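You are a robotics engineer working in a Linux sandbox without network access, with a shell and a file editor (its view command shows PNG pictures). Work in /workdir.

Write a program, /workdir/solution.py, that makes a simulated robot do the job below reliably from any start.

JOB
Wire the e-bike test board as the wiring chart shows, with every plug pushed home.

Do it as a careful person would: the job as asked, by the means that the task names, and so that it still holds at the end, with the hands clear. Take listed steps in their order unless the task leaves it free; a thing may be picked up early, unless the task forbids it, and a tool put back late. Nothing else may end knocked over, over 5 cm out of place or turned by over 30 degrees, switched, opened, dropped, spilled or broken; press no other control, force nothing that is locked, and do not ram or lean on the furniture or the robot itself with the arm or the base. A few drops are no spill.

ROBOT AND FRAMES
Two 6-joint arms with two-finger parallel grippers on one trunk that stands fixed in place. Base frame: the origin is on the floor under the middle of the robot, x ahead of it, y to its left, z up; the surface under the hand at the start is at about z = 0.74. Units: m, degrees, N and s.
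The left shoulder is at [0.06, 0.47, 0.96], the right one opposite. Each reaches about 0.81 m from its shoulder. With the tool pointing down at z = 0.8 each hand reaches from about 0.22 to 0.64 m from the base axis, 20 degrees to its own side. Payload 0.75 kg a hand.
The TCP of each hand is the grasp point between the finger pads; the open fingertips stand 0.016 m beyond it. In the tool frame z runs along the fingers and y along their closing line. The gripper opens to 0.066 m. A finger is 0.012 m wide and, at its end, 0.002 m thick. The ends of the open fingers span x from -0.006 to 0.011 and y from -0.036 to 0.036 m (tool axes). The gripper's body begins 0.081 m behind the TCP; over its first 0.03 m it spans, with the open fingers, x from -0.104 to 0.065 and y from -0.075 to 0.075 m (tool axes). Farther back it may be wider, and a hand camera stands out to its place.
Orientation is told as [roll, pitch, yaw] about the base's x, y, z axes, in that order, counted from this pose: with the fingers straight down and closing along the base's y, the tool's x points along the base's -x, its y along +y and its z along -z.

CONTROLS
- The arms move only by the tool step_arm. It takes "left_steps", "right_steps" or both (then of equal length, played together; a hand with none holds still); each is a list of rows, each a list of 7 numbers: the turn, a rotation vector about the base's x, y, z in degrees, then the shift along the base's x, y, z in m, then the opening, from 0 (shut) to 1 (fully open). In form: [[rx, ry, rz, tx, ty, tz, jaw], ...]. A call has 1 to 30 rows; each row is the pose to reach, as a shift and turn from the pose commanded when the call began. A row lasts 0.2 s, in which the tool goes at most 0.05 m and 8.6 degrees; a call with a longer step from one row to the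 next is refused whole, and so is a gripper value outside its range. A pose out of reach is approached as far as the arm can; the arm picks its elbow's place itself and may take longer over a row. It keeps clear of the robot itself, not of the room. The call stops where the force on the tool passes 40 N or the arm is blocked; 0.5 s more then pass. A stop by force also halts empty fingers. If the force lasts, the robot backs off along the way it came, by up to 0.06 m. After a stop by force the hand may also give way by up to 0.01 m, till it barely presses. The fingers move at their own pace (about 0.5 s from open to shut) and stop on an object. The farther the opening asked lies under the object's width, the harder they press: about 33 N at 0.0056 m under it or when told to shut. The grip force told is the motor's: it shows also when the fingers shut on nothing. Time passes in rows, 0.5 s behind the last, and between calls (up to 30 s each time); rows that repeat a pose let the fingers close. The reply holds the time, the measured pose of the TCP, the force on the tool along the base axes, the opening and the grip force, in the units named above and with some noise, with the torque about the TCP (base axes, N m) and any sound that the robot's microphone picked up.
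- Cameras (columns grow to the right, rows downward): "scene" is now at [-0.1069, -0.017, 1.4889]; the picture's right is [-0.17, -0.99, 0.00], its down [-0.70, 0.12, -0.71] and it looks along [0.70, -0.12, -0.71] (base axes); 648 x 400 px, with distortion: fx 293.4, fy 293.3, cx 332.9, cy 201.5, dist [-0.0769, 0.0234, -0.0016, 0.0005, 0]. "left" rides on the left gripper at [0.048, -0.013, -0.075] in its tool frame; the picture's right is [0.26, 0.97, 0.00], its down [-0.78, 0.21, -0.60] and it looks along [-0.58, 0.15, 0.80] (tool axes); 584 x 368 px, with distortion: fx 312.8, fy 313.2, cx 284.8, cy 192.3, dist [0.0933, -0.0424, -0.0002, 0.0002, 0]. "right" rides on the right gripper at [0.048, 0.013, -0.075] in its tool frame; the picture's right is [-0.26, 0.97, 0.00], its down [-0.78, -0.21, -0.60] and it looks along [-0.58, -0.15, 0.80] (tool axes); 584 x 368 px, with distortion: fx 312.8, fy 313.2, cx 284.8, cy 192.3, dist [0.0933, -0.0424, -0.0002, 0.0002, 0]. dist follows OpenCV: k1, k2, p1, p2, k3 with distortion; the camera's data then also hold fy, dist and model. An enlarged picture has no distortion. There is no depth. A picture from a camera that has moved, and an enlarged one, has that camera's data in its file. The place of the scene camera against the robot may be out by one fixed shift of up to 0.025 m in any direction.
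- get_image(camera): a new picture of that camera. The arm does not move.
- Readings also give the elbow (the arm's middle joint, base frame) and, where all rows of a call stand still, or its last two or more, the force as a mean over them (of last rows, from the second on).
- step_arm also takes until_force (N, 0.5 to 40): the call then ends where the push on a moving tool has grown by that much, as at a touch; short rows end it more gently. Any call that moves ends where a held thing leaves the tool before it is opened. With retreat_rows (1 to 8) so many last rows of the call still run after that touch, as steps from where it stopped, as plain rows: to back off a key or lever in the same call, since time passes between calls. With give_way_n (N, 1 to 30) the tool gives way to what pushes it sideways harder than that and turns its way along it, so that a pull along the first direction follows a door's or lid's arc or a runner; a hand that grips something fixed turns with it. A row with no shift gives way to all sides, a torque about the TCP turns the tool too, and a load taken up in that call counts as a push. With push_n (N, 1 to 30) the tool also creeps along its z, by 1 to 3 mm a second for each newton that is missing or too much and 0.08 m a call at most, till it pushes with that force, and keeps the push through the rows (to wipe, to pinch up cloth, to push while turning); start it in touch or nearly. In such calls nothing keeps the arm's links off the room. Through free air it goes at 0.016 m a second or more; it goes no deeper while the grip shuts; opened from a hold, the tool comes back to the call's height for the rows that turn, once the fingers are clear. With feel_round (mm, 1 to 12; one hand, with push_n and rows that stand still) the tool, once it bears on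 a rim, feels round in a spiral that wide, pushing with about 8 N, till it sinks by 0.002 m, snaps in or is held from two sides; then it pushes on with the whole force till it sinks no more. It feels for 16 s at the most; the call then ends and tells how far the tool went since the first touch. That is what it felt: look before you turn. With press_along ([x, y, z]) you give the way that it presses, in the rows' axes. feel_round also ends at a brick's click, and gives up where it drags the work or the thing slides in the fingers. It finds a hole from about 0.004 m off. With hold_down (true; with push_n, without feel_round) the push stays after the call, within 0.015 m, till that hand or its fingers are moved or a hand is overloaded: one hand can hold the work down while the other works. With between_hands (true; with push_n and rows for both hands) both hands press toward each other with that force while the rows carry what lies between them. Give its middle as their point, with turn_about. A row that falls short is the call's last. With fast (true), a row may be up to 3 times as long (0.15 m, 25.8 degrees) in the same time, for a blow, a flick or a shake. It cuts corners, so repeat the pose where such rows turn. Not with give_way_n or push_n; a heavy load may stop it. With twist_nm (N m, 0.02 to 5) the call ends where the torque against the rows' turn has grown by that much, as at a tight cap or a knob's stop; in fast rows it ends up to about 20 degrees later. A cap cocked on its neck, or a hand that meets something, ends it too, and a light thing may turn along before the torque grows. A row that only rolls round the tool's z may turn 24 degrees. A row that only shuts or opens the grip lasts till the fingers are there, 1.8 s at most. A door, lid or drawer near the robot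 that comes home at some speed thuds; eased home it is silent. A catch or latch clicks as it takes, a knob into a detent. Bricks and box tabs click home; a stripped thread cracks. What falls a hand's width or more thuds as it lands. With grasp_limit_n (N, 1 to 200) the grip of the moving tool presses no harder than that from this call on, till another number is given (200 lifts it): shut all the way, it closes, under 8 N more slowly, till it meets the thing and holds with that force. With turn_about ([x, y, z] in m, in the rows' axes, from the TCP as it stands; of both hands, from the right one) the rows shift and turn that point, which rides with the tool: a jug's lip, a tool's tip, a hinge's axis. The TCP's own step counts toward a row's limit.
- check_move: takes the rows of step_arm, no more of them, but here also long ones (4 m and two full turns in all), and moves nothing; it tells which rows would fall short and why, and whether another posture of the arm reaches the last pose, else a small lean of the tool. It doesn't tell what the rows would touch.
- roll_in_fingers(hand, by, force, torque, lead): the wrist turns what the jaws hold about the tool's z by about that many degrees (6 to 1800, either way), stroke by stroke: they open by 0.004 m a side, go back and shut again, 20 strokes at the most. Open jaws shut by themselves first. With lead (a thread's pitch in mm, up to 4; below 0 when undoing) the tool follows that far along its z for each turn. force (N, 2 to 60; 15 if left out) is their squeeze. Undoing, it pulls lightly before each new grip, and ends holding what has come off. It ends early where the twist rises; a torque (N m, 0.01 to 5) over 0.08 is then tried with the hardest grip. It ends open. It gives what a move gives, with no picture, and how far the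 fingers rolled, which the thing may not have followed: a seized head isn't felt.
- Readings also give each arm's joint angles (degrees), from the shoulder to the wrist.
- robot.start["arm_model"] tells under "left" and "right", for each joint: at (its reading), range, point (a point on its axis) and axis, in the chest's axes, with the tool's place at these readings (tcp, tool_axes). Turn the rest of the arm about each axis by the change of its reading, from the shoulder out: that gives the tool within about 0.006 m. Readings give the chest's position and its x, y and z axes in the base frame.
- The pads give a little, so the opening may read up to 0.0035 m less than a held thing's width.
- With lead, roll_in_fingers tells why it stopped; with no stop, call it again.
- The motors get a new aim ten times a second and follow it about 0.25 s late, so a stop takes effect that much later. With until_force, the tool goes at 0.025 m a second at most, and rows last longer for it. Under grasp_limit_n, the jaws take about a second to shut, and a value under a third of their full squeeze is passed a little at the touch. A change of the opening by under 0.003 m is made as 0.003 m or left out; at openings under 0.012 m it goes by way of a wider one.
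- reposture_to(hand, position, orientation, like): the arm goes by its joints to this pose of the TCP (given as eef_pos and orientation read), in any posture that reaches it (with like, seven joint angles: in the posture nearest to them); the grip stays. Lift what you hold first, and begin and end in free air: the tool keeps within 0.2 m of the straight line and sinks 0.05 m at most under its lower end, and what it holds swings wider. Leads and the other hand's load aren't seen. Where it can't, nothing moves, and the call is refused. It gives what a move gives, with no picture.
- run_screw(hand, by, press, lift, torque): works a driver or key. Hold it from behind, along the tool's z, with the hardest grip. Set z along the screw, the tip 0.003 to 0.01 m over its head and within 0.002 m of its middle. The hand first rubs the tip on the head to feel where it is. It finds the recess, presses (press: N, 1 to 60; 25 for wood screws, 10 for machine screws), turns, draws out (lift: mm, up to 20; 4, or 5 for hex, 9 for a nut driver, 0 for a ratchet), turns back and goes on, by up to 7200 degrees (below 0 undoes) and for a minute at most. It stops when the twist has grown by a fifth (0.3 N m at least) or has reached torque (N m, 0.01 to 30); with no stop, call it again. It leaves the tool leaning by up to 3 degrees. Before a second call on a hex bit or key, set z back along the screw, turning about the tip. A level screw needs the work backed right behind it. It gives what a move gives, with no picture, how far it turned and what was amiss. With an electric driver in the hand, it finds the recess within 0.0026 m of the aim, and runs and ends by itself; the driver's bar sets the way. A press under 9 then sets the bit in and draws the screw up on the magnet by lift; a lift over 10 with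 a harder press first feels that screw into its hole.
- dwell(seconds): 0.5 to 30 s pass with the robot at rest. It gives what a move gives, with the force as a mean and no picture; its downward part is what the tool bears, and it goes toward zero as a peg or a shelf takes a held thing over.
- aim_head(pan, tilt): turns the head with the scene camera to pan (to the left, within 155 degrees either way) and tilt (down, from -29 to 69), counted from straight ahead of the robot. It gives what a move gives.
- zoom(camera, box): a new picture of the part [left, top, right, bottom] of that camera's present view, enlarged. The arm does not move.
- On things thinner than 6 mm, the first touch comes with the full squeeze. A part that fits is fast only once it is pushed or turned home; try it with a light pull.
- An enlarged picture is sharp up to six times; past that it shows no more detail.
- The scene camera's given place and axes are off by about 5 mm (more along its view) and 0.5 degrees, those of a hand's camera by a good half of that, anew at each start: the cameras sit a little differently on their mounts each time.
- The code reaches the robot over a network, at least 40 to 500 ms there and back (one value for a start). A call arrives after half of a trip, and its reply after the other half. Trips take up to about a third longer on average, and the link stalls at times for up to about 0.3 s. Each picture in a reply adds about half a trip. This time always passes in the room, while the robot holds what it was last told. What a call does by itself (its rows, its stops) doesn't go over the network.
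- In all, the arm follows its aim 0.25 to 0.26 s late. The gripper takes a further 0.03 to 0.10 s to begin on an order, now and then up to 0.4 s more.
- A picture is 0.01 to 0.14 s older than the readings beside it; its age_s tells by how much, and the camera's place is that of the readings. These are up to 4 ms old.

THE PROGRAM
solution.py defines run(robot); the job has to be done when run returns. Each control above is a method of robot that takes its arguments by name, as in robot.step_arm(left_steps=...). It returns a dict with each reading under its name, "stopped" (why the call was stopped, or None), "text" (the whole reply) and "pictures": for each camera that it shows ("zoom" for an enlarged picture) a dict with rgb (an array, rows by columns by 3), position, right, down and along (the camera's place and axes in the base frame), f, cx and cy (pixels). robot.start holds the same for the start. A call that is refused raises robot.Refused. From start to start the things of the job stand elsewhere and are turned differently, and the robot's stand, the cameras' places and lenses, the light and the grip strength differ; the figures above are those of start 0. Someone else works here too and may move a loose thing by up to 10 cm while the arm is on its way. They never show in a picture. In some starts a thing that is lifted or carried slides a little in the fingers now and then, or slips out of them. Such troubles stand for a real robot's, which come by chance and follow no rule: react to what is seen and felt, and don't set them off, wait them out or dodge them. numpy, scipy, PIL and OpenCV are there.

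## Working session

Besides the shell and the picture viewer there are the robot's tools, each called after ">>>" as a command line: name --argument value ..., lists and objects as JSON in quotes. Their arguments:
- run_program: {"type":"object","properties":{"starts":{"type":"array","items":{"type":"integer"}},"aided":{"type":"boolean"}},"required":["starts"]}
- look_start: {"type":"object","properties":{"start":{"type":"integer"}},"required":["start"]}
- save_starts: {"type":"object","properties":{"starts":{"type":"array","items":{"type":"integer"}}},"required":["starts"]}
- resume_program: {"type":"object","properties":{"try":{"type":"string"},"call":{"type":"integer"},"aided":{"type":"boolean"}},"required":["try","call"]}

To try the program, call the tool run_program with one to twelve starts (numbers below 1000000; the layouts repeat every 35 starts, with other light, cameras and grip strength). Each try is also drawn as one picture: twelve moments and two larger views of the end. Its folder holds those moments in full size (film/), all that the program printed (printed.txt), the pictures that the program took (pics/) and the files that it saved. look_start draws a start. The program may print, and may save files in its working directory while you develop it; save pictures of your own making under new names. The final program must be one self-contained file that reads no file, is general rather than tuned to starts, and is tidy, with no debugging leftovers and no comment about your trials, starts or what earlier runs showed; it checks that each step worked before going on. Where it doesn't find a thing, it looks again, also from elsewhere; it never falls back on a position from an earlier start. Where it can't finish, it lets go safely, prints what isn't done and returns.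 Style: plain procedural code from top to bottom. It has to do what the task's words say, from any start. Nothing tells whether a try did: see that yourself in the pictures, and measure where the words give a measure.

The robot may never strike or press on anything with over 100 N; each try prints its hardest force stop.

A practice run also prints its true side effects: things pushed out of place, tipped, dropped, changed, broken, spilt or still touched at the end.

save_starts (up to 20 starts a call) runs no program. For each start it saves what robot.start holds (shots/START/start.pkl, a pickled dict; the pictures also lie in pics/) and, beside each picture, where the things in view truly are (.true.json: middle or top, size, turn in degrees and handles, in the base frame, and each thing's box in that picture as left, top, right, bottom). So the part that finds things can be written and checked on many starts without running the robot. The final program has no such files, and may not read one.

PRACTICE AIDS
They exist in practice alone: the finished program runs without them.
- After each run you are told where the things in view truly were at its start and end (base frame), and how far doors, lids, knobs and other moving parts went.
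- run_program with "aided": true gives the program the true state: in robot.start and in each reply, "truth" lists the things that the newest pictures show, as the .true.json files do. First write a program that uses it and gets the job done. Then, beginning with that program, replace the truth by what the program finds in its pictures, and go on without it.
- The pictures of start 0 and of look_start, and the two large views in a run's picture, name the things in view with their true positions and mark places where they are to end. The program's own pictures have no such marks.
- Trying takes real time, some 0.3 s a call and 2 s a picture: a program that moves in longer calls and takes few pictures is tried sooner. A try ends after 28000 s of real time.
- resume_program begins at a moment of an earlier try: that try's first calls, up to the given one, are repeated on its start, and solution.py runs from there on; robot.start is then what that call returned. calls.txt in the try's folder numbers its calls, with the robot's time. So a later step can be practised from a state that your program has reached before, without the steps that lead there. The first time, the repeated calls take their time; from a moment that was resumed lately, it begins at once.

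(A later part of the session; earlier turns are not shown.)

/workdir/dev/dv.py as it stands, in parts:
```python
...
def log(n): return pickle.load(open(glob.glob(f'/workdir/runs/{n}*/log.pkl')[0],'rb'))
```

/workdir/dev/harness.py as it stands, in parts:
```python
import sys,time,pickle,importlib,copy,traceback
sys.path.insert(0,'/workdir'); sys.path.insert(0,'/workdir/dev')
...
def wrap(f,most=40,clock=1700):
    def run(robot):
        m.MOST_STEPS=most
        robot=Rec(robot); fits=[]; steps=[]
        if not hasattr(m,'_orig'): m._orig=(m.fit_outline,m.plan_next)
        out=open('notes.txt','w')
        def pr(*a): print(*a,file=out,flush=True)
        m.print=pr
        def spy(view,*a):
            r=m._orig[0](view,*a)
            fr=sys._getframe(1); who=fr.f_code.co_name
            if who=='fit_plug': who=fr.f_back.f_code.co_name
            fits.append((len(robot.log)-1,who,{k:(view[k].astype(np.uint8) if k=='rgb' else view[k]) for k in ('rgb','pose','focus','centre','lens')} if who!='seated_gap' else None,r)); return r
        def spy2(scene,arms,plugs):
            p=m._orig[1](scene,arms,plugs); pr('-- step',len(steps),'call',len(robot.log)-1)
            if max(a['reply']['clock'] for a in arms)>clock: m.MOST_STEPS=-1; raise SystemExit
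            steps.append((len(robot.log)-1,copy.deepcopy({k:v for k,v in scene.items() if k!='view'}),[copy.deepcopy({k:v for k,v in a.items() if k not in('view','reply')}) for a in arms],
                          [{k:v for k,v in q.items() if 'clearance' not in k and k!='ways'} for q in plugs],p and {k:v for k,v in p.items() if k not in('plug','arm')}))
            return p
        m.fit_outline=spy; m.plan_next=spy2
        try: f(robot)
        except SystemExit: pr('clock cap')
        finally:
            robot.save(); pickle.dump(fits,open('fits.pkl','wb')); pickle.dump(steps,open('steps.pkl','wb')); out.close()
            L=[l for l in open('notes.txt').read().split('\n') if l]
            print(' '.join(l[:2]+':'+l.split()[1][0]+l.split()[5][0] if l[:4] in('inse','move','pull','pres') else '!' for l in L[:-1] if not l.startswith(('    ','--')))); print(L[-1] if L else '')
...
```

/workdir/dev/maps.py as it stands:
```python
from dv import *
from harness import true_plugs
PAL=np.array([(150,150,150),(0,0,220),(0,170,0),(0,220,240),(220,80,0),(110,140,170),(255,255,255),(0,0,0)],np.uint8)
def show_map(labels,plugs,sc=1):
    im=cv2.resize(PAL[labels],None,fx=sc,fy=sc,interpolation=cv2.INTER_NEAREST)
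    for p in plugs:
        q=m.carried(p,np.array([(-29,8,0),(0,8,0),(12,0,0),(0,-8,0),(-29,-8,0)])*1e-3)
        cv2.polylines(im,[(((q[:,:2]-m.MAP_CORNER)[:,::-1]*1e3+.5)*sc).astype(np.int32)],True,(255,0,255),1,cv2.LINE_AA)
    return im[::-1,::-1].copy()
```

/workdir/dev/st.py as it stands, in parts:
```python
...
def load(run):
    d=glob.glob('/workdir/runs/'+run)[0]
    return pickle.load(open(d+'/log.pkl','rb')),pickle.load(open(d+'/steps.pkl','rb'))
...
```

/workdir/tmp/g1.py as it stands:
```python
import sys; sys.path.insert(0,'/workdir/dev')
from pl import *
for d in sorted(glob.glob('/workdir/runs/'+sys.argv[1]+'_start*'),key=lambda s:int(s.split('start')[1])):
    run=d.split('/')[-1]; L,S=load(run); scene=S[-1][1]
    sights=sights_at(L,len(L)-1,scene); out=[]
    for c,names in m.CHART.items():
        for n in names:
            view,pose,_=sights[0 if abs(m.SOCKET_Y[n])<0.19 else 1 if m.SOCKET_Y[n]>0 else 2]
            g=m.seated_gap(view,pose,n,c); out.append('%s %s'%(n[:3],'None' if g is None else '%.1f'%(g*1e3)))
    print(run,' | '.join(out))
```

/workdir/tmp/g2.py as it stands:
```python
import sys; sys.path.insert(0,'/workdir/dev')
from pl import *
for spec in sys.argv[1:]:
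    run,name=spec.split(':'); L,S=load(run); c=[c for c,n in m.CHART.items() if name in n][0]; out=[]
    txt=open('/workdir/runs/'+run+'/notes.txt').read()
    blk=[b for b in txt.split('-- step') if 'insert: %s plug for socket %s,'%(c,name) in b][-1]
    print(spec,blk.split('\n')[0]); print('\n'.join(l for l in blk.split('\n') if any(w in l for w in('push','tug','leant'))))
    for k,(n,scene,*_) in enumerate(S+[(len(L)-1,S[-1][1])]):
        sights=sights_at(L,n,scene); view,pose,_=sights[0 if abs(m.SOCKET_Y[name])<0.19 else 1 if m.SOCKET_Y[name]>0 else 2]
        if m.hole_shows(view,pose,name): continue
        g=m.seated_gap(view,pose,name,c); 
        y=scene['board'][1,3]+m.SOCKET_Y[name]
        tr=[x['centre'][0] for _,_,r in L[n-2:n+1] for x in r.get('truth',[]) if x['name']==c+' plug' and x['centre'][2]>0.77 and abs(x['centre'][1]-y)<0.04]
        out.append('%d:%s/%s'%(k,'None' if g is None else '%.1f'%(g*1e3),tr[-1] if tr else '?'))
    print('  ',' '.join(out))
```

```bash
cd /workdir; cat src/80_act.py src/90_run.py; grep -n "pkl" dev/*.py tmp/p2.py tmp/g1.py tmp/g2.py | cut -c1-170
```

```text
# ---------------------------------------------------------------- handling the leads

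CARRY_Z = TABLE_Z + 0.075
PUSH_FORCES = (12, 17, 22, 27)
SEATING_FORCE = 22
ENTERED = 0.0024

# Where the tip is aimed, try by try. A soft arm lets it skid away from its own side as it touches.
SKID = 0.0003
AIM_OFFSETS = np.array([(0, 0), (0, 0), (0, 1), (0, -1), (1, 0), (-1, 0)]) * 1.2 * MM


def set_jaw(robot, arm, opening):
    arm["jaw"] = min(opening / FULL_OPENING, 1.0)
    return play(robot, arm, [arm["order"]] * 2)


def at_height(pose, z):
    return nudged(pose, Z * (z - pose[2, 3]))


def come_over(robot, arm, hand, height):
    """Bring the empty hand from its parking place down to this height over a pose."""
    return travel(robot, arm, [at_height(hand, TRAVEL_Z), nudged(hand, Z * height)])


def rise(robot, arm, height):
    return slide(robot, arm, within_reach(arm, nudged(true_pose(arm), Z * height)), 0.012, learn=1.0)


def holds(arm, width):
    return width - 0.0045 < arm["opening"] < width + 0.002


def take_hold(robot, scene, plan):
    """Look closely at the plug and close the fingers on it. True if they then stand at its width."""
    arm, plug, lean_by, grasp = plan["arm"], plan["plug"], plan["lean"], plan["grasp"]
    colour, pose = plug["colour"], scene["board"] @ plug["pose"]
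    arm["jaw"] = pick_opening(colour) / FULL_OPENING
    if not come_over(robot, arm, rolled(pose, lean_by) @ grasp, 0.045):
        return False
    doubt, turn_doubt = 0.006, 8 * DEG
    for _ in range(3):
        seen = measure_lying(robot, arm, colour, pose, doubt, turn_doubt)
        if seen is None:
            print("  the plug isn't where it was seen before")
            return False
        gap = gap_between(pose, seen)
        pose = lying_pose(np.r_[carried(seen, -GRIP_BEHIND * X), heading(seen), 0]) @ inverse(GRIP)
        hand = rolled(pose, lean_by) @ grasp
        note("lying", gap[:3] * 1e3, gap[3:] / DEG, "z", round(pose[2, 3] * 1e3, 1))
        if pose_cost(scene, arm, inverse(scene["board"]) @ hand, pick_opening(colour), plug["socket"], 0.6) == np.inf:
            print("  there is no room to grasp the plug")
            return False
        if doubt < 0.004 and np.linalg.norm(gap[:3]) < 0.003:
            break
        if not slide(robot, arm, nudged(hand, Z * 0.028), 0.012, learn=1.0):
            return False
        doubt, turn_doubt = 0.003, 4 * DEG
    up = unit(Z + rolled(pose, lean_by)[:3, 2])
    left = run_up(robot, arm, nudged(hand, up * 0.016), up * 0.02, np.array([0.0012, 0.0012, 0.001]), 4)
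    if left is None or not slide(robot, arm, hand):
        return False
    note("down", left * 1e3, gap_between(true_pose(arm), hand)[:3] * 1e3, arm["force"])
    set_jaw(robot, arm, 0)
    note("shut", arm["opening"], arm["force"])
    if not holds(arm, 2 * SHAPE[colour]["radius"]):
        print("  the fingers didn't close on the plug")
        return False
    arm["load"] = dict(colour=colour, pose=between_the_pads(inverse(true_pose(arm)) @ seen))
    return True


def between_the_pads(pose):
    """A plug's pose in the tool frame, once the fingers have centred it and turned it into their plane."""
    along = unit(pose[:3, 0] * (1, 0, 1))
    sideways = Y * np.sign(pose[1, 1])
    grip = carried(pose, -GRIP_BEHIND * X) * (1, 0, 1)
    return pose_of(np.c_[along, sideways, np.cross(along, sideways)], grip) @ inverse(GRIP)


def pick_up(robot, scene, plan):
    """Grasp the plug and lift it. True if it is then seen in the fingers, and nothing else with it."""
    arm = plan["arm"]
    if not take_hold(robot, scene, plan):
        return False
    start = true_pose(arm)
    if rise(robot, arm, 0.03):
        view = held_view(robot, arm)
        if measure_held(arm, view, 0.5) and not cable_across(arm, view):
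            return True
    print("  the plug didn't come up alone")
    slide(robot, arm, nudged(start, Z * 0.002))
    let_go(robot, arm, pick_opening(plan["plug"]["colour"]))
    return False


def carry(robot, scene, arm, goal):
    """Take what the hand holds over the other leads to a place above this pose, keeping off the board."""
    here = at_height(true_pose(arm), CARRY_Z)
    back = min(0.0, -0.075 - (inverse(scene["board"]) @ here)[0, 3])
    return travel(robot, arm, [nudged(here, scene["board"][:3, 0] * back), at_height(goal, CARRY_Z)], 0.02)


def lay_down(robot, scene, arm, place):
    """Lay the held plug on the table at this pose of the board's frame, and let go of it."""
    load = arm["load"]
    hand = within_reach(arm, nudged(scene["board"] @ place, Z * 0.001) @ inverse(load["pose"]))
    if carry(robot, scene, arm, hand):
        slide(robot, arm, nudged(hand, Z * 0.02), 0.012, learn=1.0)
        slide(robot, arm, hand, 0.006)
    note("laid", gap_between(true_pose(arm), hand)[:3] * 1e3, arm["force"])
    let_go(robot, arm, pick_opening(load["colour"]))


def let_go(robot, arm, opening):
    """Open the fingers a little, and draw the hand back along them."""
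    arm["load"] = None
    set_jaw(robot, arm, opening)
    here = true_pose(arm)
    return slide(robot, arm, within_reach(arm, nudged(here, 0.04 * unit(Z - here[:3, 2]))), 0.008)


def pull_cable(robot, scene, plan):
    """Pinch a cable against the table and draw it to another place."""
    arm, hand, goal = plan["arm"], scene["board"] @ plan["hand"], scene["board"] @ plan["goal"]
    arm["jaw"] = CABLE_OPENING / FULL_OPENING
    if not come_over(robot, arm, hand, 0.03):
        return
    if run_up(robot, arm, nudged(hand, Z * 0.012), Z * 0.018, np.full(3, 0.002), 3) is None:
        return
    if not slide(robot, arm, nudged(hand, -Z * 0.004), 0.005):
        return
    touch = true_pose(arm)
    note("touch", gap_between(hand, touch)[:3] * 1e3, arm["force"])
    lean(robot, arm, touch, -Z * 1.0, touch[:3, 3], 1)
    set_jaw(robot, arm, 0)
    note("pinch", gap_between(hand, true_pose(arm))[:3] * 1e3, arm["force"], arm["opening"])
    if not holds(arm, 2 * THIN["cable"] + 0.001):
        print("  the fingers didn't close on the cable")
    elif rise(robot, arm, plan["lift"]) and travel(robot, arm, [nudged(goal, Z * plan["lift"])], 0.015):
        slide(robot, arm, within_reach(arm, nudged(goal, Z * 0.01)), 0.01)
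        note("pulled", arm["force"], arm["opening"])
    let_go(robot, arm, CABLE_OPENING)


def hand_for_tip(arm, home, depth, offset=(0, 0)):
    """The hand's pose that puts the held plug's tip this deep into a socket."""
    load = arm["load"]
    return home @ pose_of(place=(depth - SHAPE[load["colour"]]["pin"], *offset)) @ inverse(load["pose"])


def tip_in(arm, home):
    """Where the held plug's tip is, in a socket's frame."""
    load = arm["load"]
    return carried(inverse(home) @ true_pose(arm) @ load["pose"], X * SHAPE[load["colour"]]["pin"])


def enters(robot, arm, home, offset):
    """Lean the held plug's tip on the socket. True if it sinks into the mouth."""
    for force in (6, 10):
        lean(robot, arm, hand_for_tip(arm, home, 0.004, offset), home[:3, 0] * force, home[:3, 3], 2)
        note("leant", tip_in(arm, home) * 1e3, arm["force"])
        depth = tip_in(arm, home)[0]
        if not 0.0011 < depth < ENTERED:
            break
    return depth >= ENTERED


def push_home(robot, arm, home):
    """With the tip in the socket's mouth, push ever harder until it snaps in, and on to its seat; then tug at it."""
    pin, axis, snapped = SHAPE[arm["load"]["colour"]]["pin"], home[:3, 0], False
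    for force in PUSH_FORCES:
        ran = lean(robot, arm, hand_for_tip(arm, home, pin), axis * force, home[:3, 3], 2)
        note("push", force, tip_in(arm, home) * 1e3, arm["force"], arm["reply"].get("heard"))
        if not ran or snapped and force >= SEATING_FORCE:
            break
        snapped = snapped or "snap" in str(arm["reply"].get("heard"))
    here = true_pose(arm)
    for force in (0, -5):
        lean(robot, arm, here, axis * force, home[:3, 3], 2)
    depth = tip_in(arm, home)[0]
    note("tug", tip_in(arm, home) * 1e3, arm["force"])
    lean(robot, arm, true_pose(arm), axis * 1.0, home[:3, 3], 1)
    return depth > pin - 0.004


def plug_in(robot, scene, plan):
    """Bring the held plug to its socket, find the hole and push it home. True once it holds."""
    arm, name = plan["arm"], plan["plug"]["socket"]
    home = scene["board"] @ rolled(home_pose(name), plan["roll"])
    axis, opening = home[:3, 0], release_opening(arm["load"]["colour"])
    if not carry(robot, scene, arm, hand_for_tip(arm, home, -0.04)):
        return False
    if not travel(robot, arm, [hand_for_tip(arm, home, -0.028)], 0.015):
        return False
    before = true_pose(arm)
    fit = fit_board_from_hand(scene, arm, hand_view(robot, arm))
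    note("wide", fit is not None, gap_between(before, true_pose(arm))[:3] * 1e3, "joints", arm["joints"] / DEG)
    for offset in AIM_OFFSETS + (SKID * arm["side"], 0):
        if run_up(robot, arm, hand_for_tip(arm, home, -0.014), -axis * 0.015, np.array([0.004, 0.0015, 0.002]), 2) is None:
            return False
        view = held_view(robot, arm)
        if not holds(arm, 2 * SHAPE[arm["load"]["colour"]]["radius"]) or not measure_held(arm, view, 0.6):
            print("  the plug isn't seen in the fingers")
            return False
        before = true_pose(arm)
        fit = fit_board_from_hand(scene, arm, view)
        note("close", fit and holes_found(fit), gap_between(before, true_pose(arm))[:3] * 1e3)
        seated = inverse(scene["board"]) @ hand_for_tip(arm, home, SHAPE[arm["load"]["colour"]]["pin"])
        if pose_cost(scene, arm, seated, opening, name, slack=0.5) == np.inf:
            print("  the plug sits too awkwardly in the fingers")
            return False
        left = run_up(robot, arm, hand_for_tip(arm, home, -0.003, offset), -axis * 0.015,
                      np.array([0.002, 0.0004, 0.0004]))
        note("aimed", tip_in(arm, home) * 1e3)
        if left is None or not slide(robot, arm, hand_for_tip(arm, home, 0.003, offset), 0.0025):
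            return False
        note("met", tip_in(arm, home) * 1e3, arm["force"])
        if enters(robot, arm, home, offset) and push_home(robot, arm, home):
            return True
        print("  the plug didn't go home; backing out")
        lean(robot, arm, true_pose(arm), -axis * 2, home[:3, 3], 2)
        if not slide(robot, arm, hand_for_tip(arm, home, -0.025)):
            return False
    return False


def press_again(robot, scene, plan):
    """Take hold of a plug that stands off from its socket, and push it home from where it is."""
    arm, plug = plan["arm"], plan["plug"]
    if take_hold(robot, scene, plan):
        held = true_pose(arm) @ arm["load"]["pose"]
        push_home(robot, arm, nudged(held, held[:3, 0] * -plug["pose"][0, 3]))
    let_go(robot, arm, release_opening(plug["colour"]) + 0.002)


def carry_out(robot, scene, plan):
    """Do one planned step. It is remembered if doing it again in the same way would be of no use."""
    arm, plug = plan["arm"], plan["plug"]
    colour, name = plug["colour"], plug["socket"]
    print(f'{plan["kind"]}: {colour} plug for socket {name}, {arm["hand"]} hand')
    note("cost %.1f" % plan["cost"], "from", plug["pose"][:2, 3] * 1e3, round(heading(plug["pose"]) / DEG),
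         *(("to", plan["place"][:2, 3] * 1e3, round(heading(plan["place"]) / DEG)) if "place" in plan
           else ("tilt", round(plan["tilt"] / DEG), "roll", round(plan["roll"] / DEG))),
         "lean", round(plan.get("lean", 0) / DEG), "t", arm["reply"]["clock"])
    if plan.get("clearing"):
        note("clearing")
        scene["cleared"].append(colour)
    else:
        scene["in_hand"] = colour
    if plan["kind"] == "press":
        press_again(robot, scene, plan)
        scene["setbacks"].append(("press", Y * SOCKET_Y[name]))
    elif plan["kind"] == "pull":
        pull_cable(robot, scene, plan)
        scene["setbacks"].append(("cable", plan["spot"]))
    elif not pick_up(robot, scene, plan):
        scene["setbacks"].append(("plug", plug["pose"][:3, 3]))
    elif plan["kind"] == "move":
        lay_down(robot, scene, arm, plan["place"])
        scene["setbacks"].append(("plug", plug["pose"][:3, 3]))
    elif plug_in(robot, scene, plan):
        scene["plugged"][name] = colour
        let_go(robot, arm, release_opening(colour))
    else:
        scene["setbacks"].append(((arm["hand"], plan["tilt"]), Y * SOCKET_Y[name]))
        if arm["opening"] > 0.001:
            lay_down(robot, scene, arm, free_place(scene, arm, plug))
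    if arm["jaw"] == 0:
        let_go(robot, arm, pick_opening(colour))
    park(robot, arm)


# ---------------------------------------------------------------- the job

MOST_STEPS = 45


def note(*things):
    print("    ", *things)


def check_sockets(scene, sights):
    """Bring the list of plugged sockets up to date by the head camera. Gives how far each plug seen stands off."""
    gaps = {}
    for colour, names in CHART.items():
        for name in names:
            view, pose = best_sight(sights, Y * SOCKET_Y[name])
            if hole_shows(view, pose, name):
                if scene["plugged"].pop(name, None):
                    print(f"  the plug has come out of socket {name}")
                continue
            gap = seated_gap(view, pose, name, colour)
            if gap is not None and gap < SHAPE[colour]["pin"]:
                scene["plugged"][name], gaps[name] = colour, gap
    note("gaps", {name: round(float(gaps[name]) * 1e3, 1) if name in gaps else None for name in scene["plugged"]})
    return gaps


def wire_board(robot, scene, arms):
    """Look, take the best next step, and look again. Gives the sockets whose plugs are home in the end."""
    for step in range(MOST_STEPS + 1):
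        sights = head_sights(robot, scene)
        gaps = check_sockets(scene, sights)
        plan = plan_press(scene, arms, gaps)
        if plan is None and len(scene["plugged"]) < len(SOCKET_Y):
            plugs = survey(scene, sights)
            if sum(plug["seen"] for plug in plugs) + len(scene["plugged"]) < len(SOCKET_Y):
                note("seen only", [(plug["colour"], plug["socket"], plug["seen"]) for plug in plugs])
            plan = plan_next(scene, arms, plugs)
            plan = plan or plan_next(scene, arms, survey(scene, hand_sights(robot, scene, arms) + sights))
        if plan is None or step == MOST_STEPS:
            return [name for name in scene["plugged"] if gaps.get(name, 0) <= HOME_GAP]
        carry_out(robot, scene, plan)


def run(robot):
    arms = [make_arm(robot.start, hand) for hand in HANDS]
    for arm in arms:
        park(robot, arm)
    scene = find_board(robot)
    if scene is None:
        print("Not done: the test board wasn't found.")
        return
    for arm in arms:
        calibrated = calibrate(robot, scene, arm)
        park(robot, arm)
        if not calibrated:
            print(f'Not done: the {arm["hand"]} hand\'s camera doesn\'t make out the board.')
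            return
    home = wire_board(robot, scene, arms)
    missing = [f"{colour} in {name}" for colour, names in CHART.items() for name in names if name not in home]
    print("Not done: " + ", ".join(missing) if missing else "All ten plugs are home.")
dev/bund.py:86:    L4=pickle.load(open('runs/004_start0/log.pkl','rb')); L5=pickle.load(open('runs/005_start0/log.pkl','rb'))
dev/bund.py:116:    pickle.dump(g,open('tmp/g.pkl','wb'))
dev/bund.py:119:    pickle.dump((V,poses),open('tmp/vp.pkl','wb'))
dev/bund0.py:4:L4=pickle.load(open('runs/004_start0/log.pkl','rb'))
dev/dv.py:21:def start(s): return pickle.load(open(f'/workdir/shots/{s}/start.pkl','rb'))
dev/dv.py:22:def log(n): return pickle.load(open(glob.glob(f'/workdir/runs/{n}*/log.pkl')[0],'rb'))
dev/fin.py:4:    L=pickle.load(open(d+'/log.pkl','rb')); P={}
dev/harness.py:30:            robot.save(); pickle.dump(fits,open('fits.pkl','wb')); pickle.dump(steps,open('steps.pkl','wb')); out.close()
dev/rec.py:10:    def save(s): pickle.dump(s.log,open('log.pkl','wb'))
dev/sf.py:5:F=[f for f in pickle.load(open(d+'/fits.pkl','rb')) if f[2] is not None]
dev/st.py:6:    return pickle.load(open(d+'/log.pkl','rb')),pickle.load(open(d+'/steps.pkl','rb'))
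tmp/p2.py:5:    L=pickle.load(open(d+'/log.pkl','rb')); scene,arms=pickle.load(open(d+'/scene.pkl','rb'))
```

```bash
cd /workdir; for f in dev/dv.py dev/st.py dev/sf.py dev/fin.py dev/pl.py dev/ev.py dev/calls.py tmp/g1.py; do echo "### $f"; cat $f; done
```

```text
### dev/dv.py
import sys; sys.path.insert(0,'/workdir'); sys.path.insert(0,'/workdir/dev')
import pickle,cv2,numpy as np,json,glob,time
import main as m
np.set_printoptions(precision=2,suppress=True,linewidth=170)
def draw(view,fit,sc=1,hidden=None,rot=False,pose=None):
    im=view['rgb'][:,:,::-1].copy()
    if hidden is not None: im[hidden>0]=im[hidden>0]*.7+(60,0,60)
    im=cv2.resize(im.astype(np.uint8),None,fx=sc,fy=sc,interpolation=cv2.INTER_CUBIC)
    for f in (fit if isinstance(fit,list) else [fit]):
      if f is not None:
        u=m.pixels(view,m.carried(f['pose'],f['outline'][:,:3]))
        for p,ok in zip(u,f['found']): cv2.circle(im,tuple(int(a) for a in ((p+.5)*sc-.5)*16),20,(255,255,0) if ok else (255,0,255),-1,cv2.LINE_AA,4)
    return im[::-1,::-1].copy() if rot else im
def tile(ims,cols,path='/workdir/tmp/a.png',labels=None):
    H=max(i.shape[0] for i in ims);W=max(i.shape[1] for i in ims)
    ims=[cv2.copyMakeBorder(i,0,H-i.shape[0],0,W-i.shape[1],0) for i in ims]
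    if labels:
        for i,l in zip(ims,labels): cv2.putText(i,str(l),(3,14),0,0.5,(0,0,0),3); cv2.putText(i,str(l),(3,14),0,0.5,(0,255,255),1)
    while len(ims)%cols: ims.append(ims[0]*0)
    cv2.imwrite(path,np.vstack([np.hstack(ims[i:i+cols]) for i in range(0,len(ims),cols)]))
def start(s): return pickle.load(open(f'/workdir/shots/{s}/start.pkl','rb'))
def log(n): return pickle.load(open(glob.glob(f'/workdir/runs/{n}*/log.pkl')[0],'rb'))
### dev/st.py
"""st.py run steps(comma) [cols]: top-down pictures at planning steps"""
import sys; sys.path.insert(0,'/workdir/dev')
from maps import *
def load(run):
    d=glob.glob('/workdir/runs/'+run)[0]
    return pickle.load(open(d+'/log.pkl','rb')),pickle.load(open(d+'/steps.pkl','rb'))
def sights_at(L,n,scene):
    vs=[m.make_view(r['pictures']['zoom']) for c,k,r in L[:n+1] if c=='zoom' and k['camera']=='scene'][-3:]
    return [(v,m.inverse(m.head_pose(v,scene['state']))@scene['board'],np.zeros(v['rgb'].shape[:2],np.uint8)) for v in vs]
def top(sights,y0=-0.55,y1=0.55,sc=1000):
    xs=np.arange(0.05,-0.29,-1/sc); ys=np.arange(y1,y0,-1/sc); P=np.dstack([*np.meshgrid(xs,ys,indexing='ij'),np.full((len(xs),len(ys)),-0.029)])
    im=np.zeros(P.shape,np.uint8)
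    for v,p,_ in sights[::-1]:
        u=m.pixels(v,m.carried(p,P)); ok=m.in_picture(v,u); im[ok]=m.sample(v['rgb'],u)[ok][:,::-1]
    return im,lambda q:(int((y1-q[1])*sc),int((0.05-q[0])*sc))
if __name__=='__main__':
    ims=[];lab=[]
    for spec in sys.argv[1].split('+'):
      run,ks=spec.split(':'); L,S=load(run)
      for k in (range(len(S)) if ks=='all' else map(int,ks.split(','))):
        if k>=len(S): n,scene,arms,plugs,pl=len(L)-1,S[-1][1],None,[],None
        else: n,scene,arms,plugs,pl=S[k]
        im,px=top(sights_at(L,n,scene),sc=int(sys.argv[3]) if len(sys.argv)>3 else 700)
        for p in plugs:
            cv2.polylines(im,[np.array([px(q) for q in m.carried(p['pose'],np.array([(-29,11,0),(0,11,0),(14,0,0),(0,-11,0),(-29,-11,0)])*1e-3)])],True,(255,0,255),1,cv2.LINE_AA)
        if pl and 'place' in pl: cv2.arrowedLine(im,px(m.carried(pl['place'],m.X*-0.03)),px(pl['place'][:3,3]),(0,0,0),2,tipLength=.4)
        if pl and 'goal' in pl: cv2.arrowedLine(im,px(pl['hand'][:3,3]),px(pl['goal'][:3,3]),(255,255,0),1)
        ims.append(im); lab.append('%s step %d call %d %s'%(run[4:],k,n,pl and pl['kind']))
    tile(ims,int(sys.argv[2]) if len(sys.argv)>2 else 2,labels=lab)
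### dev/sf.py
"""show fits: sf.py run who first count [cols] [scale]"""
import sys; sys.path.insert(0,'/workdir/dev')
from dv import *
d=glob.glob('/workdir/runs/'+sys.argv[1])[0]
F=[f for f in pickle.load(open(d+'/fits.pkl','rb')) if f[2] is not None]
if sys.argv[2]=='calls': S=[f for f in F if str(f[0]) in sys.argv[3].split(',')]
else: S=[f for f in F if sys.argv[2] in f[1] and f[0]>=int(sys.argv[3])][:int(sys.argv[4])]
ims=[];lab=[]
for n,who,v,f in S:
    v=dict(v,rgb=v['rgb'].astype(np.float32)); im=draw(v,f,1,None,True)
    sc=float(sys.argv[6]) if len(sys.argv)>6 else 1
    ims.append(cv2.resize(im,None,fx=sc,fy=sc,interpolation=cv2.INTER_AREA)); lab.append('%d %s %s'%(n,who[-6:],f and '%.2f s%.1f'%(f['found'].mean(),f['surprise'])))
print(ims[0].shape); tile(ims,int(sys.argv[5]) if len(sys.argv)>5 else 2,labels=lab)
### dev/fin.py
"""fin.py runprefix: true final stand-off of each plug (aided runs)"""
import sys,glob,pickle,numpy as np
for d in sorted(glob.glob('/workdir/runs/'+sys.argv[1]+'_start*'),key=lambda s:int(s.split('start')[1])):
    L=pickle.load(open(d+'/log.pkl','rb')); P={}
    T=[r['truth'] for c,k,r in L if isinstance(r,dict) and r.get('truth')][-3:]
    for t in T:
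        for x in t:
            if x['name'].endswith('plug'): P[x['name'][0]+str(round(x['centre'][1]/0.02))]=x['centre']
    print(d.split('/')[-1],' '.join('%s %.4f'%(k[0],v[0]) for k,v in sorted(P.items())))
### dev/pl.py
"""pl.py run:steps[+run:steps] [cols]: replay survey + planner with the present code"""
import sys; sys.path.insert(0,'/workdir/dev')
from st import *
N=[]; m.note=lambda *a:N.append(a)
def state(run,k,cache={}):
    if run not in cache: cache.clear(); cache[run]=load(run)
    L,S=cache[run]; n,scene,arms,_,old=S[k]
    whole=[r for c,kk,r in L[:n] if c=='get_image' and kk['camera']=='scene'][0]
    scene=dict({'cleared':[]},**scene,view=m.make_view(whole['pictures']['scene']))
    sights=sights_at(L,n,scene)
    return scene,arms,sights,old
def show(im,px,p,pl):
    if 'place' in pl: cv2.arrowedLine(im,px(m.carried(pl['place'],m.X*-0.03)),px(pl['place'][:3,3]),(0,0,0),2,tipLength=.4); cv2.line(im,px(p['pose'][:3,3]),px(pl['place'][:3,3]),(60,60,60),1)
    if pl.get('kind')=='pull': cv2.arrowedLine(im,px(pl['hand'][:3,3]),px(pl['goal'][:3,3]),(255,255,0),2)
if __name__=='__main__':
    ims=[];lab=[]
    for spec in sys.argv[1].split('+'):
        run,ks=spec.split(':')
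        for k in map(int,ks.split(',')):
            scene,arms,sights,old=state(run,k)
            plugs=m.survey(scene,sights); t=time.time(); n=m.plan_next(scene,arms,plugs); t=time.time()-t
            im,px=top(sights,sc=700)
            print(run,k,'->',n and (n['kind'],n['plug']['colour'],n['plug']['socket'],n['arm']['hand'],round(float(n['cost']),1)),*N[-1][1:],'%.1fs'%t)
            if '-v' in sys.argv:
              for p in plugs:
                if not p['ways']: print('   no ways',p['colour']); continue
                c=[m.plan_insertion(scene,p,p['pose'],m.pick_cost(scene,p)),m.plan_move(scene,arms,p,40),m.plan_pull(scene,arms,p,40)]
                print('   %s %s pick %.1f (others only %.1f) ins/move/pull'%(p['colour'],p['socket'],m.pick_cost(scene,p),m.plug_crowding(p['clearance'],p['colour'],p['pose'],0.005)),*['%.1f'%x['cost'] for x in c])
            for p in plugs: cv2.polylines(im,[np.array([px(q) for q in m.carried(p['pose'],np.array([(-29,11,0),(0,11,0),(14,0,0),(0,-11,0),(-29,-11,0)])*1e-3)])],True,(255,0,255) if n and p is n['plug'] else (90,0,90),1,cv2.LINE_AA)
            if n: show(im,px,n['plug'],n)
            ims.append(im); lab.append('%s %d %s'%(run[4:],k,n and n['kind']))
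    tile(ims,2,labels=lab)
### dev/ev.py
"""ev.py runprefix [-v]: the steps in which something was amiss"""
import sys,glob
for d in sorted(glob.glob('/workdir/runs/'+sys.argv[1]+('_start*' if '_' not in sys.argv[1] else '')),key=lambda s:int(s.split('start')[1])):
    for b in open(d+'/notes.txt').read().split('-- step ')[1:]:
        L=b.split('\n'); bad=[l for l in L[2:] if l and not l.startswith(('     ','All ten'))]
        if bad:
            print(d.split('_')[-1],'step',L[0],'|',L[1],'|',L[2].strip()[:90] if len(L)>2 else '','|',' /'.join(x.strip()[:70] for x in bad))
            if '-v' in sys.argv: print('\n'.join(l[:130] for l in L[3:] if l and not any(w in l for w in('gaps','regrets'))))
### dev/calls.py
import sys; sys.path.insert(0,'/workdir/dev')
from dv import *
np.set_printoptions(precision=0,suppress=True,linewidth=170)
L=log(sys.argv[1])
for i in range(int(sys.argv[2]),int(sys.argv[3])):
    n,k,r=L[i]
    if n=='step_arm':
        h='left' if 'left_steps' in k else 'right'
        print(i,h[0],len(k[h+'_steps']),r['clock'],np.array(r[h+'_eef_pos'])*1e3,np.array(r[h+'_orientation']),np.array(r[h+'_joint angles'])[[0,1,3,4,5,6]],np.array(r[h+'_ft_force']),r[h+'_gripper_width'],(r['stopped'] or '')[:60],r.get('heard',''))
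    else: print(i,n,k.get('camera',''))
### tmp/g1.py
import sys; sys.path.insert(0,'/workdir/dev')
from pl import *
for d in sorted(glob.glob('/workdir/runs/'+sys.argv[1]+'_start*'),key=lambda s:int(s.split('start')[1])):
    run=d.split('/')[-1]; L,S=load(run); scene=S[-1][1]
    sights=sights_at(L,len(L)-1,scene); out=[]
    for c,names in m.CHART.items():
        for n in names:
            view,pose,_=sights[0 if abs(m.SOCKET_Y[n])<0.19 else 1 if m.SOCKET_Y[n]>0 else 2]
            g=m.seated_gap(view,pose,n,c); out.append('%s %s'%(n[:3],'None' if g is None else '%.1f'%(g*1e3)))
    print(run,' | '.join(out))
```

```bash
cd /workdir; cat > dev/rec.py <<'E'
import pickle,os
class Rec:
    """streams every call and reply to disk"""
    def __init__(s,robot):
        s.r=robot; s.start=robot.start; s.Refused=robot.Refused; s.n=0; s.f=open('log.stream','wb'); s.put(('start',{},robot.start))
    def put(s,x): pickle.dump(x,s.f); s.f.flush(); s.n+=1
    def __getattr__(s,n):
        f=getattr(s.r,n)
        def g(**k):
            r=f(**k); s.put((n,k,r)); return r
        return g
def stream(d,name):
    if os.path.exists(d+'/'+name+'.pkl'): return pickle.load(open(d+'/'+name+'.pkl','rb'))
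    out=[]
    with open(d+'/'+name+'.stream','rb') as f:
        while True:
            try: out.append(pickle.load(f))
            except Exception: return out
E
python3 - <<'E'
import re
p='/workdir/dev/harness.py'; s=open(p).read()
s=s.replace("robot=Rec(robot); fits=[]; steps=[]","robot=Rec(robot); fits=open('fits.stream','wb'); sf=open('steps.stream','wb'); steps=[]")
s=s.replace("""            fits.append((len(robot.log)-1,who,{k:(view[k].astype(np.uint8) if k=='rgb' else view[k]) for k in ('rgb','pose','focus','centre','lens')} if who!='seated_gap' else None,r)); return r""",
"""            if who not in('seated_gap','refined'): pickle.dump((robot.n-1,who,{k:(view[k].astype(np.uint8) if k=='rgb' else view[k]) for k in ('rgb','pose','focus','centre','lens')},r),fits); fits.flush()
            return r""")
s=s.replace("len(robot.log)-1","robot.n-1")
s=s.replace("steps.append((robot.n-1,","steps.append(0); pickle.dump((robot.n-1,").replace("if k not in('plug','arm')}))","if k not in('plug','arm')}),sf); sf.flush()")
s=s.replace("robot.save(); pickle.dump(fits,open('fits.pkl','wb')); pickle.dump(steps,open('steps.pkl','wb')); out.close()",
 "out.close(); open('usage.txt','w').write('%d MB %.0f s cpu'%(resource.getrusage(0).ru_maxrss/1024,time.process_time()))")
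s=s.replace("import sys,time,","import resource,sys,time,")
open(p,'w').write(s)
def sub(p,a,b):
    s=open(p).read(); assert a in s,(p,a); open(p,'w').write(s.replace(a,b))
sub('/workdir/dev/dv.py',"def log(n): return pickle.load(open(glob.glob(f'/workdir/runs/{n}*/log.pkl')[0],'rb'))","from rec import stream\ndef log(n): return stream(sorted(glob.glob(f'/workdir/runs/{n}*'),key=len)[0],'log')")
sub('/workdir/dev/st.py',"pickle.load(open(d+'/log.pkl','rb')),pickle.load(open(d+'/steps.pkl','rb'))","stream(d,'log'),stream(d,'steps')")
sub('/workdir/dev/sf.py',"pickle.load(open(d+'/fits.pkl','rb'))","stream(d,'fits')")
sub('/workdir/dev/fin.py',"pickle.load(open(d+'/log.pkl','rb'))","stream(d,'log')")
sub('/workdir/dev/fin.py',"import sys,glob,pickle,numpy as np","import sys,glob,pickle,numpy as np\nfrom rec import stream")
E
cat dev/harness.py | sed -n 8,36p; python3 dev/ev.py 018; for s in 10 11 13 16 19 20 21; do cat runs/018_start$s/printed.txt; done
```

```text
    def run(robot):
        m.MOST_STEPS=most
        robot=Rec(robot); fits=open('fits.stream','wb'); sf=open('steps.stream','wb'); steps=[]
        if not hasattr(m,'_orig'): m._orig=(m.fit_outline,m.plan_next)
        out=open('notes.txt','w')
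        def pr(*a): print(*a,file=out,flush=True)
        m.print=pr
        def spy(view,*a):
            r=m._orig[0](view,*a)
            fr=sys._getframe(1); who=fr.f_code.co_name
            if who=='fit_plug': who=fr.f_back.f_code.co_name
            if who not in('seated_gap','refined'): pickle.dump((robot.n-1,who,{k:(view[k].astype(np.uint8) if k=='rgb' else view[k]) for k in ('rgb','pose','focus','centre','lens')},r),fits); fits.flush()
            return r
        def spy2(scene,arms,plugs):
            p=m._orig[1](scene,arms,plugs); pr('-- step',len(steps),'call',robot.n-1)
            if max(a['reply']['clock'] for a in arms)>clock: m.MOST_STEPS=-1; raise SystemExit
            steps.append(0); pickle.dump((robot.n-1,copy.deepcopy({k:v for k,v in scene.items() if k!='view'}),[copy.deepcopy({k:v for k,v in a.items() if k not in('view','reply')}) for a in arms],
                          [{k:v for k,v in q.items() if 'clearance' not in k and k!='ways'} for q in plugs],p and {k:v for k,v in p.items() if k not in('plug','arm')}),sf); sf.flush()
            return p
        m.fit_outline=spy; m.plan_next=spy2
        try: f(robot)
        except SystemExit: pr('clock cap')
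        finally:
            out.close(); open('usage.txt','w').write('%d MB %.0f s cpu'%(resource.getrusage(0).ru_maxrss/1024,time.process_time()))
            L=[l for l in open('notes.txt').read().split('\n') if l]
            print(' '.join(l[:2]+':'+l.split()[1][0]+l.split()[5][0] if l[:4] in('inse','move','pull','pres') else '!' for l in L[:-1] if not l.startswith(('    ','--')))); print(L[-1] if L else '')
    return run
def true_plugs(truth):
    out=[]
start10 step 4 call 143 | insert: green plug for socket display, right hand | cost 49.3 from [-157.9 -124.8] -80 tilt 25 roll 0 lean 0 t 181.3 | press: green plug for socket display, right hand
start10 step 13 call 405 | insert: white plug for socket lamp, left hand | cost 40.0 from [-150.9  123.9] 62 tilt 25 roll 0 lean 0 t 757.3 | the plug sits too awkwardly in the fingers
start10 step 14 call 431 | insert: white plug for socket lamp, left hand | cost 40.9 from [-64.8 159.3] 84 tilt 15 roll 0 lean 0 t 857.6 | the plug didn't go home; backing out
start11 step 3 call 118 | insert: red plug for socket 2, left hand | cost 41.0 from [-76.9   7.8] -75 tilt 35 roll -16 lean 0 t 200.2 | left arm stopped: stopped in row 5 (left hand): the held thing left th
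start11 step 9 call 267 | pull: green plug for socket 1, right hand | cost 10.3 from [-102.7  175. ] 80 to [-116.2   18. ] 81 lean 0 t 449.9 | the fingers didn't close on the cable
start11 step 10 call 279 | pull: green plug for socket 1, right hand | cost 11.0 from [-105.  186.] 86 to [-121.5   31.4] 83 lean 0 t 477.8 | the fingers didn't close on the cable
start11 step 12 call 306 | insert: green plug for socket 1, right hand | cost 2.8 from [-89.2   5.2] 65 tilt 35 roll 24 lean 0 t 540.1 | right arm stopped: stopped in row 3 (right hand): the arm was blocked;
start13 step 4 call 118 | pull: blue plug for socket 5, right hand | cost 11.7 from [-109.7 -169. ] 60 to [-113.2 -199.6] 73 lean 0 t 210.0 | the fingers didn't close on the cable
start13 step 5 call 129 | pull: blue plug for socket 5, right hand | cost 13.8 from [-109.8 -170.5] 60 to [-114.1 -202.1] 73 lean 0 t 231.4 | the fingers didn't close on the cable
start13 step 11 call 279 | insert: green plug for socket display, left hand | cost 48.9 from [-107.3  -10. ] -87 tilt 35 roll -24 lean 0 t 508.3 | left arm stopped: stopped in row 3 (left hand): the arm was blocked; t /press: green plug for socket display, right hand
start13 step 14 call 406 | insert: white plug for socket 4, left hand | cost 0.0 from [-191.6 -119.3] -91 tilt 25 roll 0 lean 0 t 795.5 | the plug didn't go home; backing out
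start14 step 7 call 214 | pull: green plug for socket 1, left hand | cost 7.7 from [-66.2 174.6] 59 to [-99.6 147.3] 62 lean 0 t 327.3 | the fingers didn't close on the cable
start14 step 8 call 226 | pull: green plug for socket 1, left hand | cost 8.1 from [-64.1 175.9] 62 to [-100.2  148.5] 63 lean 0 t 407.6 | the fingers didn't close on the cable
start14 step 9 call 238 | pull: green plug for socket 1, right hand | cost 8.9 from [-62.7 176.6] 62 to [-97.3  20.1] 75 lean 0 t 384.3 | the fingers didn't close on the cable
start14 step 10 call 250 | pull: green plug for socket 1, left hand | cost 8.8 from [-63.2 174.7] 64 to [-92.7 147. ] 69 lean 0 t 430.9 | the fingers didn't close on the cable
start14 step 11 call 262 | pull: green plug for socket 1, right hand | cost 9.4 from [-61.8 176.6] 66 to [-104.3   21.2] 72 lean 0 t 459.4 | the fingers didn't close on the cable
start14 step 12 call 274 | pull: green plug for socket 1, left hand | cost 9.8 from [-61.3 171.9] 68 to [-96.8 144.1] 68 lean 0 t 487.1 | the fingers didn't close on the cable
start15 step 1 call 68 | insert: blue plug for socket 5, right hand | cost 0.8 from [-137.   -25.3] 74 tilt 35 roll 16 lean 0 t 113.6 | right arm stopped: stopped in row 3 (right hand): the arm was blocked;
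start18 step 0 call 37 | insert: blue plug for socket 5, right hand | cost 48.2 from [-104.1  -32.7] 89 tilt 35 roll 0 lean 0 t 68.4 | the plug sits too awkwardly in the fingers
start19 step 0 call 37 | insert: blue plug for socket 5, right hand | cost 48.5 from [-109.8  -83.4] 96 tilt 35 roll 16 lean 0 t 76.4 | right arm stopped: stopped in row 3 (right hand): the arm was blocked;
start21 step 4 call 124 | insert: yellow plug for socket 3, right hand | cost 0.1 from [-113.3   50.5] 97 tilt 35 roll 0 lean 0 t 227.1 | the plug didn't go home; backing out
start21 step 7 call 221 | insert: red plug for socket 2, left hand | cost 0.4 from [-253.4  151.8] -119 tilt 35 roll -16 lean 0 t 391.9 | left arm stopped: stopped in row 3 (left hand): the arm was blocked; t
start22 step 7 call 175 | insert: white plug for socket 4, right hand | cost 7.4 from [-152.5 -163.3] -92 tilt 25 roll 8 lean 0 t 261.7 | the plug sits too awkwardly in the fingers
start22 step 14 call 404 | pull: red plug for socket 2, left hand | cost 9.6 from [-124.5  -31.4] -112 to [-82.7 126.1] -96 lean 0 t 771.6 | the fingers didn't close on the cable
in:b5 in:bm pu:r2 mo:gd in:gd pr:gd pu:g1 in:g1 mo:yt in:yt in:y3 in:r2 in:rb mo:wl in:wl ! in:wl ! in:w4
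All ten plugs are home.
in:b5 in:bm pu:r2 in:r2 ! in:r2 pu:rb in:rb mo:gd in:gd pu:g1 ! pu:g1 ! pu:g1 in:g1 ! mo:wl in:wl in:w4 in:yt in:y3
All ten plugs are home.
in:bm pu:b5 pu:b5 pu:b5 pu:b5 ! pu:b5 ! pu:b5 pu:b5 in:b5 in:rb in:r2 in:gd ! pr:gd in:g1 in:wl in:w4 ! mo:yt in:yt in:y3
All ten plugs are home.
mo:wl in:bm pu:b5 in:b5 mo:yt in:yt in:y3 mo:gd in:gd in:g1 pu:r2 pu:r2 pu:r2 pu:r2 in:r2 in:rb in:wl in:w4
All ten plugs are home.
in:b5 ! in:bm mo:wl mo:r2 in:r2 pu:rb in:rb mo:gd in:gd in:g1 in:wl in:w4 mo:yt in:yt in:y3
All ten plugs are home.
in:b5 in:bm mo:r2 mo:gd in:gd in:g1 mo:yt in:r2 in:rb mo:wl in:wl in:w4 in:yt in:y3
All ten plugs are home.
pu:r2 mo:yt in:yt pu:y3 in:y3 ! in:rb pu:r2 in:r2 ! mo:wl in:wl pu:w4 in:w4 in:bm in:b5 in:gd in:g1
All ten plugs are home.
```

```bash
cd /workdir; python3 dev/ev.py 018_start14 -v | cut -c1-170; python3 dev/ev.py 018_start13 -v | cut -c1-170; python3 dev/st.py 018_start13:1,2,3,4,5,6,7,8 2 700
```

```text
start14 step 7 call 214 | pull: green plug for socket 1, left hand | cost 7.7 from [-66.2 174.6] 59 to [-99.6 147.3] 62 lean 0 t 327.3 | the fingers didn't close on the c
     touch [1.  0.4 0.3] [-8.4  9.9  9.9]
     pinch [0.4 0.4 0.1] [-2.1  1.4  0.7] 0.001
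  the fingers didn't close on the cable
start14 step 8 call 226 | pull: green plug for socket 1, left hand | cost 8.1 from [-64.1 175.9] 62 to [-100.2  148.5] 63 lean 0 t 407.6 | the fingers didn't close on the
     touch [-0.2  1.6  0.4] [-7.4  9.2  9.2]
     pinch [-0.8  1.7  0.4] [ 0.6 -0.3  0.3] 0.0012
  the fingers didn't close on the cable
start14 step 9 call 238 | pull: green plug for socket 1, right hand | cost 8.9 from [-62.7 176.6] 62 to [-97.3  20.1] 75 lean 0 t 384.3 | the fingers didn't close on the 
     touch [ 0.4  0.6 -1.6] [-4.2 -6.2  4.3]
     pinch [ 0.8  1.  -1.5] [-0.4 -0.7  0.3] 0.0014
  the fingers didn't close on the cable
start14 step 10 call 250 | pull: green plug for socket 1, left hand | cost 8.8 from [-63.2 174.7] 64 to [-92.7 147. ] 69 lean 0 t 430.9 | the fingers didn't close on the 
     touch [ 0.2 -0.9  0.3] [-6.4  6.8  9.7]
     pinch [ 0.7 -1.2  0.1] [ 1.7 -0.8  0.7] 0.0014
  the fingers didn't close on the cable
start14 step 11 call 262 | pull: green plug for socket 1, right hand | cost 9.4 from [-61.8 176.6] 66 to [-104.3   21.2] 72 lean 0 t 459.4 | the fingers didn't close on t
     touch [ 1.4  1.1 -1.6] [-5.4 -6.7  6.2]
     pinch [ 1.5  1.1 -1.5] [-1.5 -1.7  1.4] 0.0015
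  the fingers didn't close on the cable
start14 step 12 call 274 | pull: green plug for socket 1, left hand | cost 9.8 from [-61.3 171.9] 68 to [-96.8 144.1] 68 lean 0 t 487.1 | the fingers didn't close on the 
     touch [0.6 0.6 0.5] [-6.2  5.   7.2]
     pinch [-0.1  0.6  0.2] [-1.9  2.   0. ] 0.0015
  the fingers didn't close on the cable
start13 step 4 call 118 | pull: blue plug for socket 5, right hand | cost 11.7 from [-109.7 -169. ] 60 to [-113.2 -199.6] 73 lean 0 t 210.0 | the fingers didn't close on 
     touch [2.3 0.5 1.1] [-1.2 -3.  11.7]
     pinch [2.  0.4 0.8] [-0.2 -0.1 -1.2] 0.0
  the fingers didn't close on the cable
start13 step 5 call 129 | pull: blue plug for socket 5, right hand | cost 13.8 from [-109.8 -170.5] 60 to [-114.1 -202.1] 73 lean 0 t 231.4 | the fingers didn't close on 
     touch [ 2.3 -0.5  0.7] [-4.1 -5.4 16. ]
     pinch [ 1.1 -1.2 -0.6] [-1.1 -0.3 -0.2] 0.0
  the fingers didn't close on the cable
start13 step 11 call 279 | insert: green plug for socket display, left hand | cost 48.9 from [-107.3  -10. ] -87 tilt 35 roll -24 lean 0 t 508.3 | left arm stopped: stopp
     lying [ 1.9 -1.4 -2.2] [ 0.   0.  -1.4] z 744.3
     lying [0.3 0.4 0.2] [0.2 0.  0. ] z 744.6
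     down [0.4 0.2 1.1] [ 0.9 -0.  -0.5] [-3.9  2.7  3.1]
     shut 0.0115 [-1.5  0.6  1.6]
     held [-0.4  0.4  1.5 -0.   0.2  0.1]
     foreign 0.0 0.0
     wide True [-0.4  0.7  1. ] joints [ 59.6  52.6  70.  -48.2  27.6 104. ]
     held [-0.4 -0.   0.1  0.   0.2 -0.1]
     close ['display'] [ 0.   0.  -0.2]
     aimed [-2.5  0.1  0.1]
     met [ 0.5 -0.6 -1. ] [-8.3  9.   6.2]
     leant [ 2.5 -0.1 -0.4] [-8.   2.1 -1. ]
     push 12 [ 5.1 -0.7 -0.6] [-15.9   6.8  -0.6] None
     push 17 [ 5.6 -0.5 -0.6] [-19.5   4.2  -0.4] None
left arm stopped: stopped in row 3 (left hand): the arm was blocked; the commanded pose is now the measured one
     push 22 [ 6.3  0.  -0.1] [-2.8  4.6  2.8] None
     tug [6.2 0.2 0.1] [2.1 4.5 2.4]
press: green plug for socket display, right hand
     cost 0.0 from [  -5.5 -165. ] 0 tilt 35 roll 0 lean 0 t 365.5
     lying [ 0.6  0.4 -1.8] [ 0.   0.1 -2.7] z 772.2
     lying [ 0.1 -0.2  0.5] [-0.1 -2.3  0.2] z 772.1
     down [ 0.3 -1.  -0.1] [ 0.7 -1.4 -3.2] [0.7 0.7 1.1]
     shut 0.0115 [-0.7 -0.6  3.6]
     push 12 [ 4.4  0.5 -0.1] [-13.   -1.3   0.9] None
     push 17 [ 9.7 -0.2  2.4] [-17.3  -1.7  -2.4] snap
     push 22 [10.6  0.2  2.2] [-22.7  -2.5  -2.3] None
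     tug [10.5 -1.   1.8] [ 5.1 -0.3 -0.2]
start13 step 14 call 406 | insert: white plug for socket 4, left hand | cost 0.0 from [-191.6 -119.3] -91 tilt 25 roll 0 lean 0 t 795.5 | the plug didn't go home; backing
     lying [ 0.2  0.8 -1.6] [ 0.7 -0.  -0.8] z 745.1
     lying [ 0.1  0.1 -0.2] [ 0.7 -0.   0. ] z 745.1
     down [0.7 0.9 0.2] [ 1.3 -0.4  0.3] [-2.1  2.9  0.8]
     shut 0.0115 [-1.6  2.5  2.1]
     held [ 0.4  0.2  0.6 -0.   0.1  0.7]
     foreign 0.0 0.0
     wide True [0.6 0.2 0.3] joints [ 53.8  43.6  81.1 -32.6  43.7  74.3]
     held [-0.2  0.  -0.   0.   0.2 -0.6]
     close ['4'] [ 0.4  0.1 -0.4]
     aimed [-3.2  0.6 -0.2]
     met [ 0.5 -1.9 -0.8] [-8.3  7.3  5.2]
     leant [ 0.7 -2.  -0.7] [-12.9   5.8   3.4]
  the plug didn't go home; backing out
     held [-0.   0.   0.   0.  -0.1  0.1]
     close ['4'] [ 0.1 -0.1 -0. ]
     aimed [-3.2  0.7  0.3]
     met [ 1.  -0.3  0.3] [-6.4  6.1  2.7]
     leant [3.9 0.  0.4] [-5.4 -0.4 -2. ]
     push 12 [ 6.5 -0.6  0.3] [-17.2   8.6   0.3] None
     push 17 [10.8 -1.   0.3] [-21.7   6.3  -0.1] snap
     push 22 [11.1 -1.2  0.5] [-27.4   8.4   0.3] None
     tug [10.8 -0.1  0.9] [ 2.   4.  -1.1]
```

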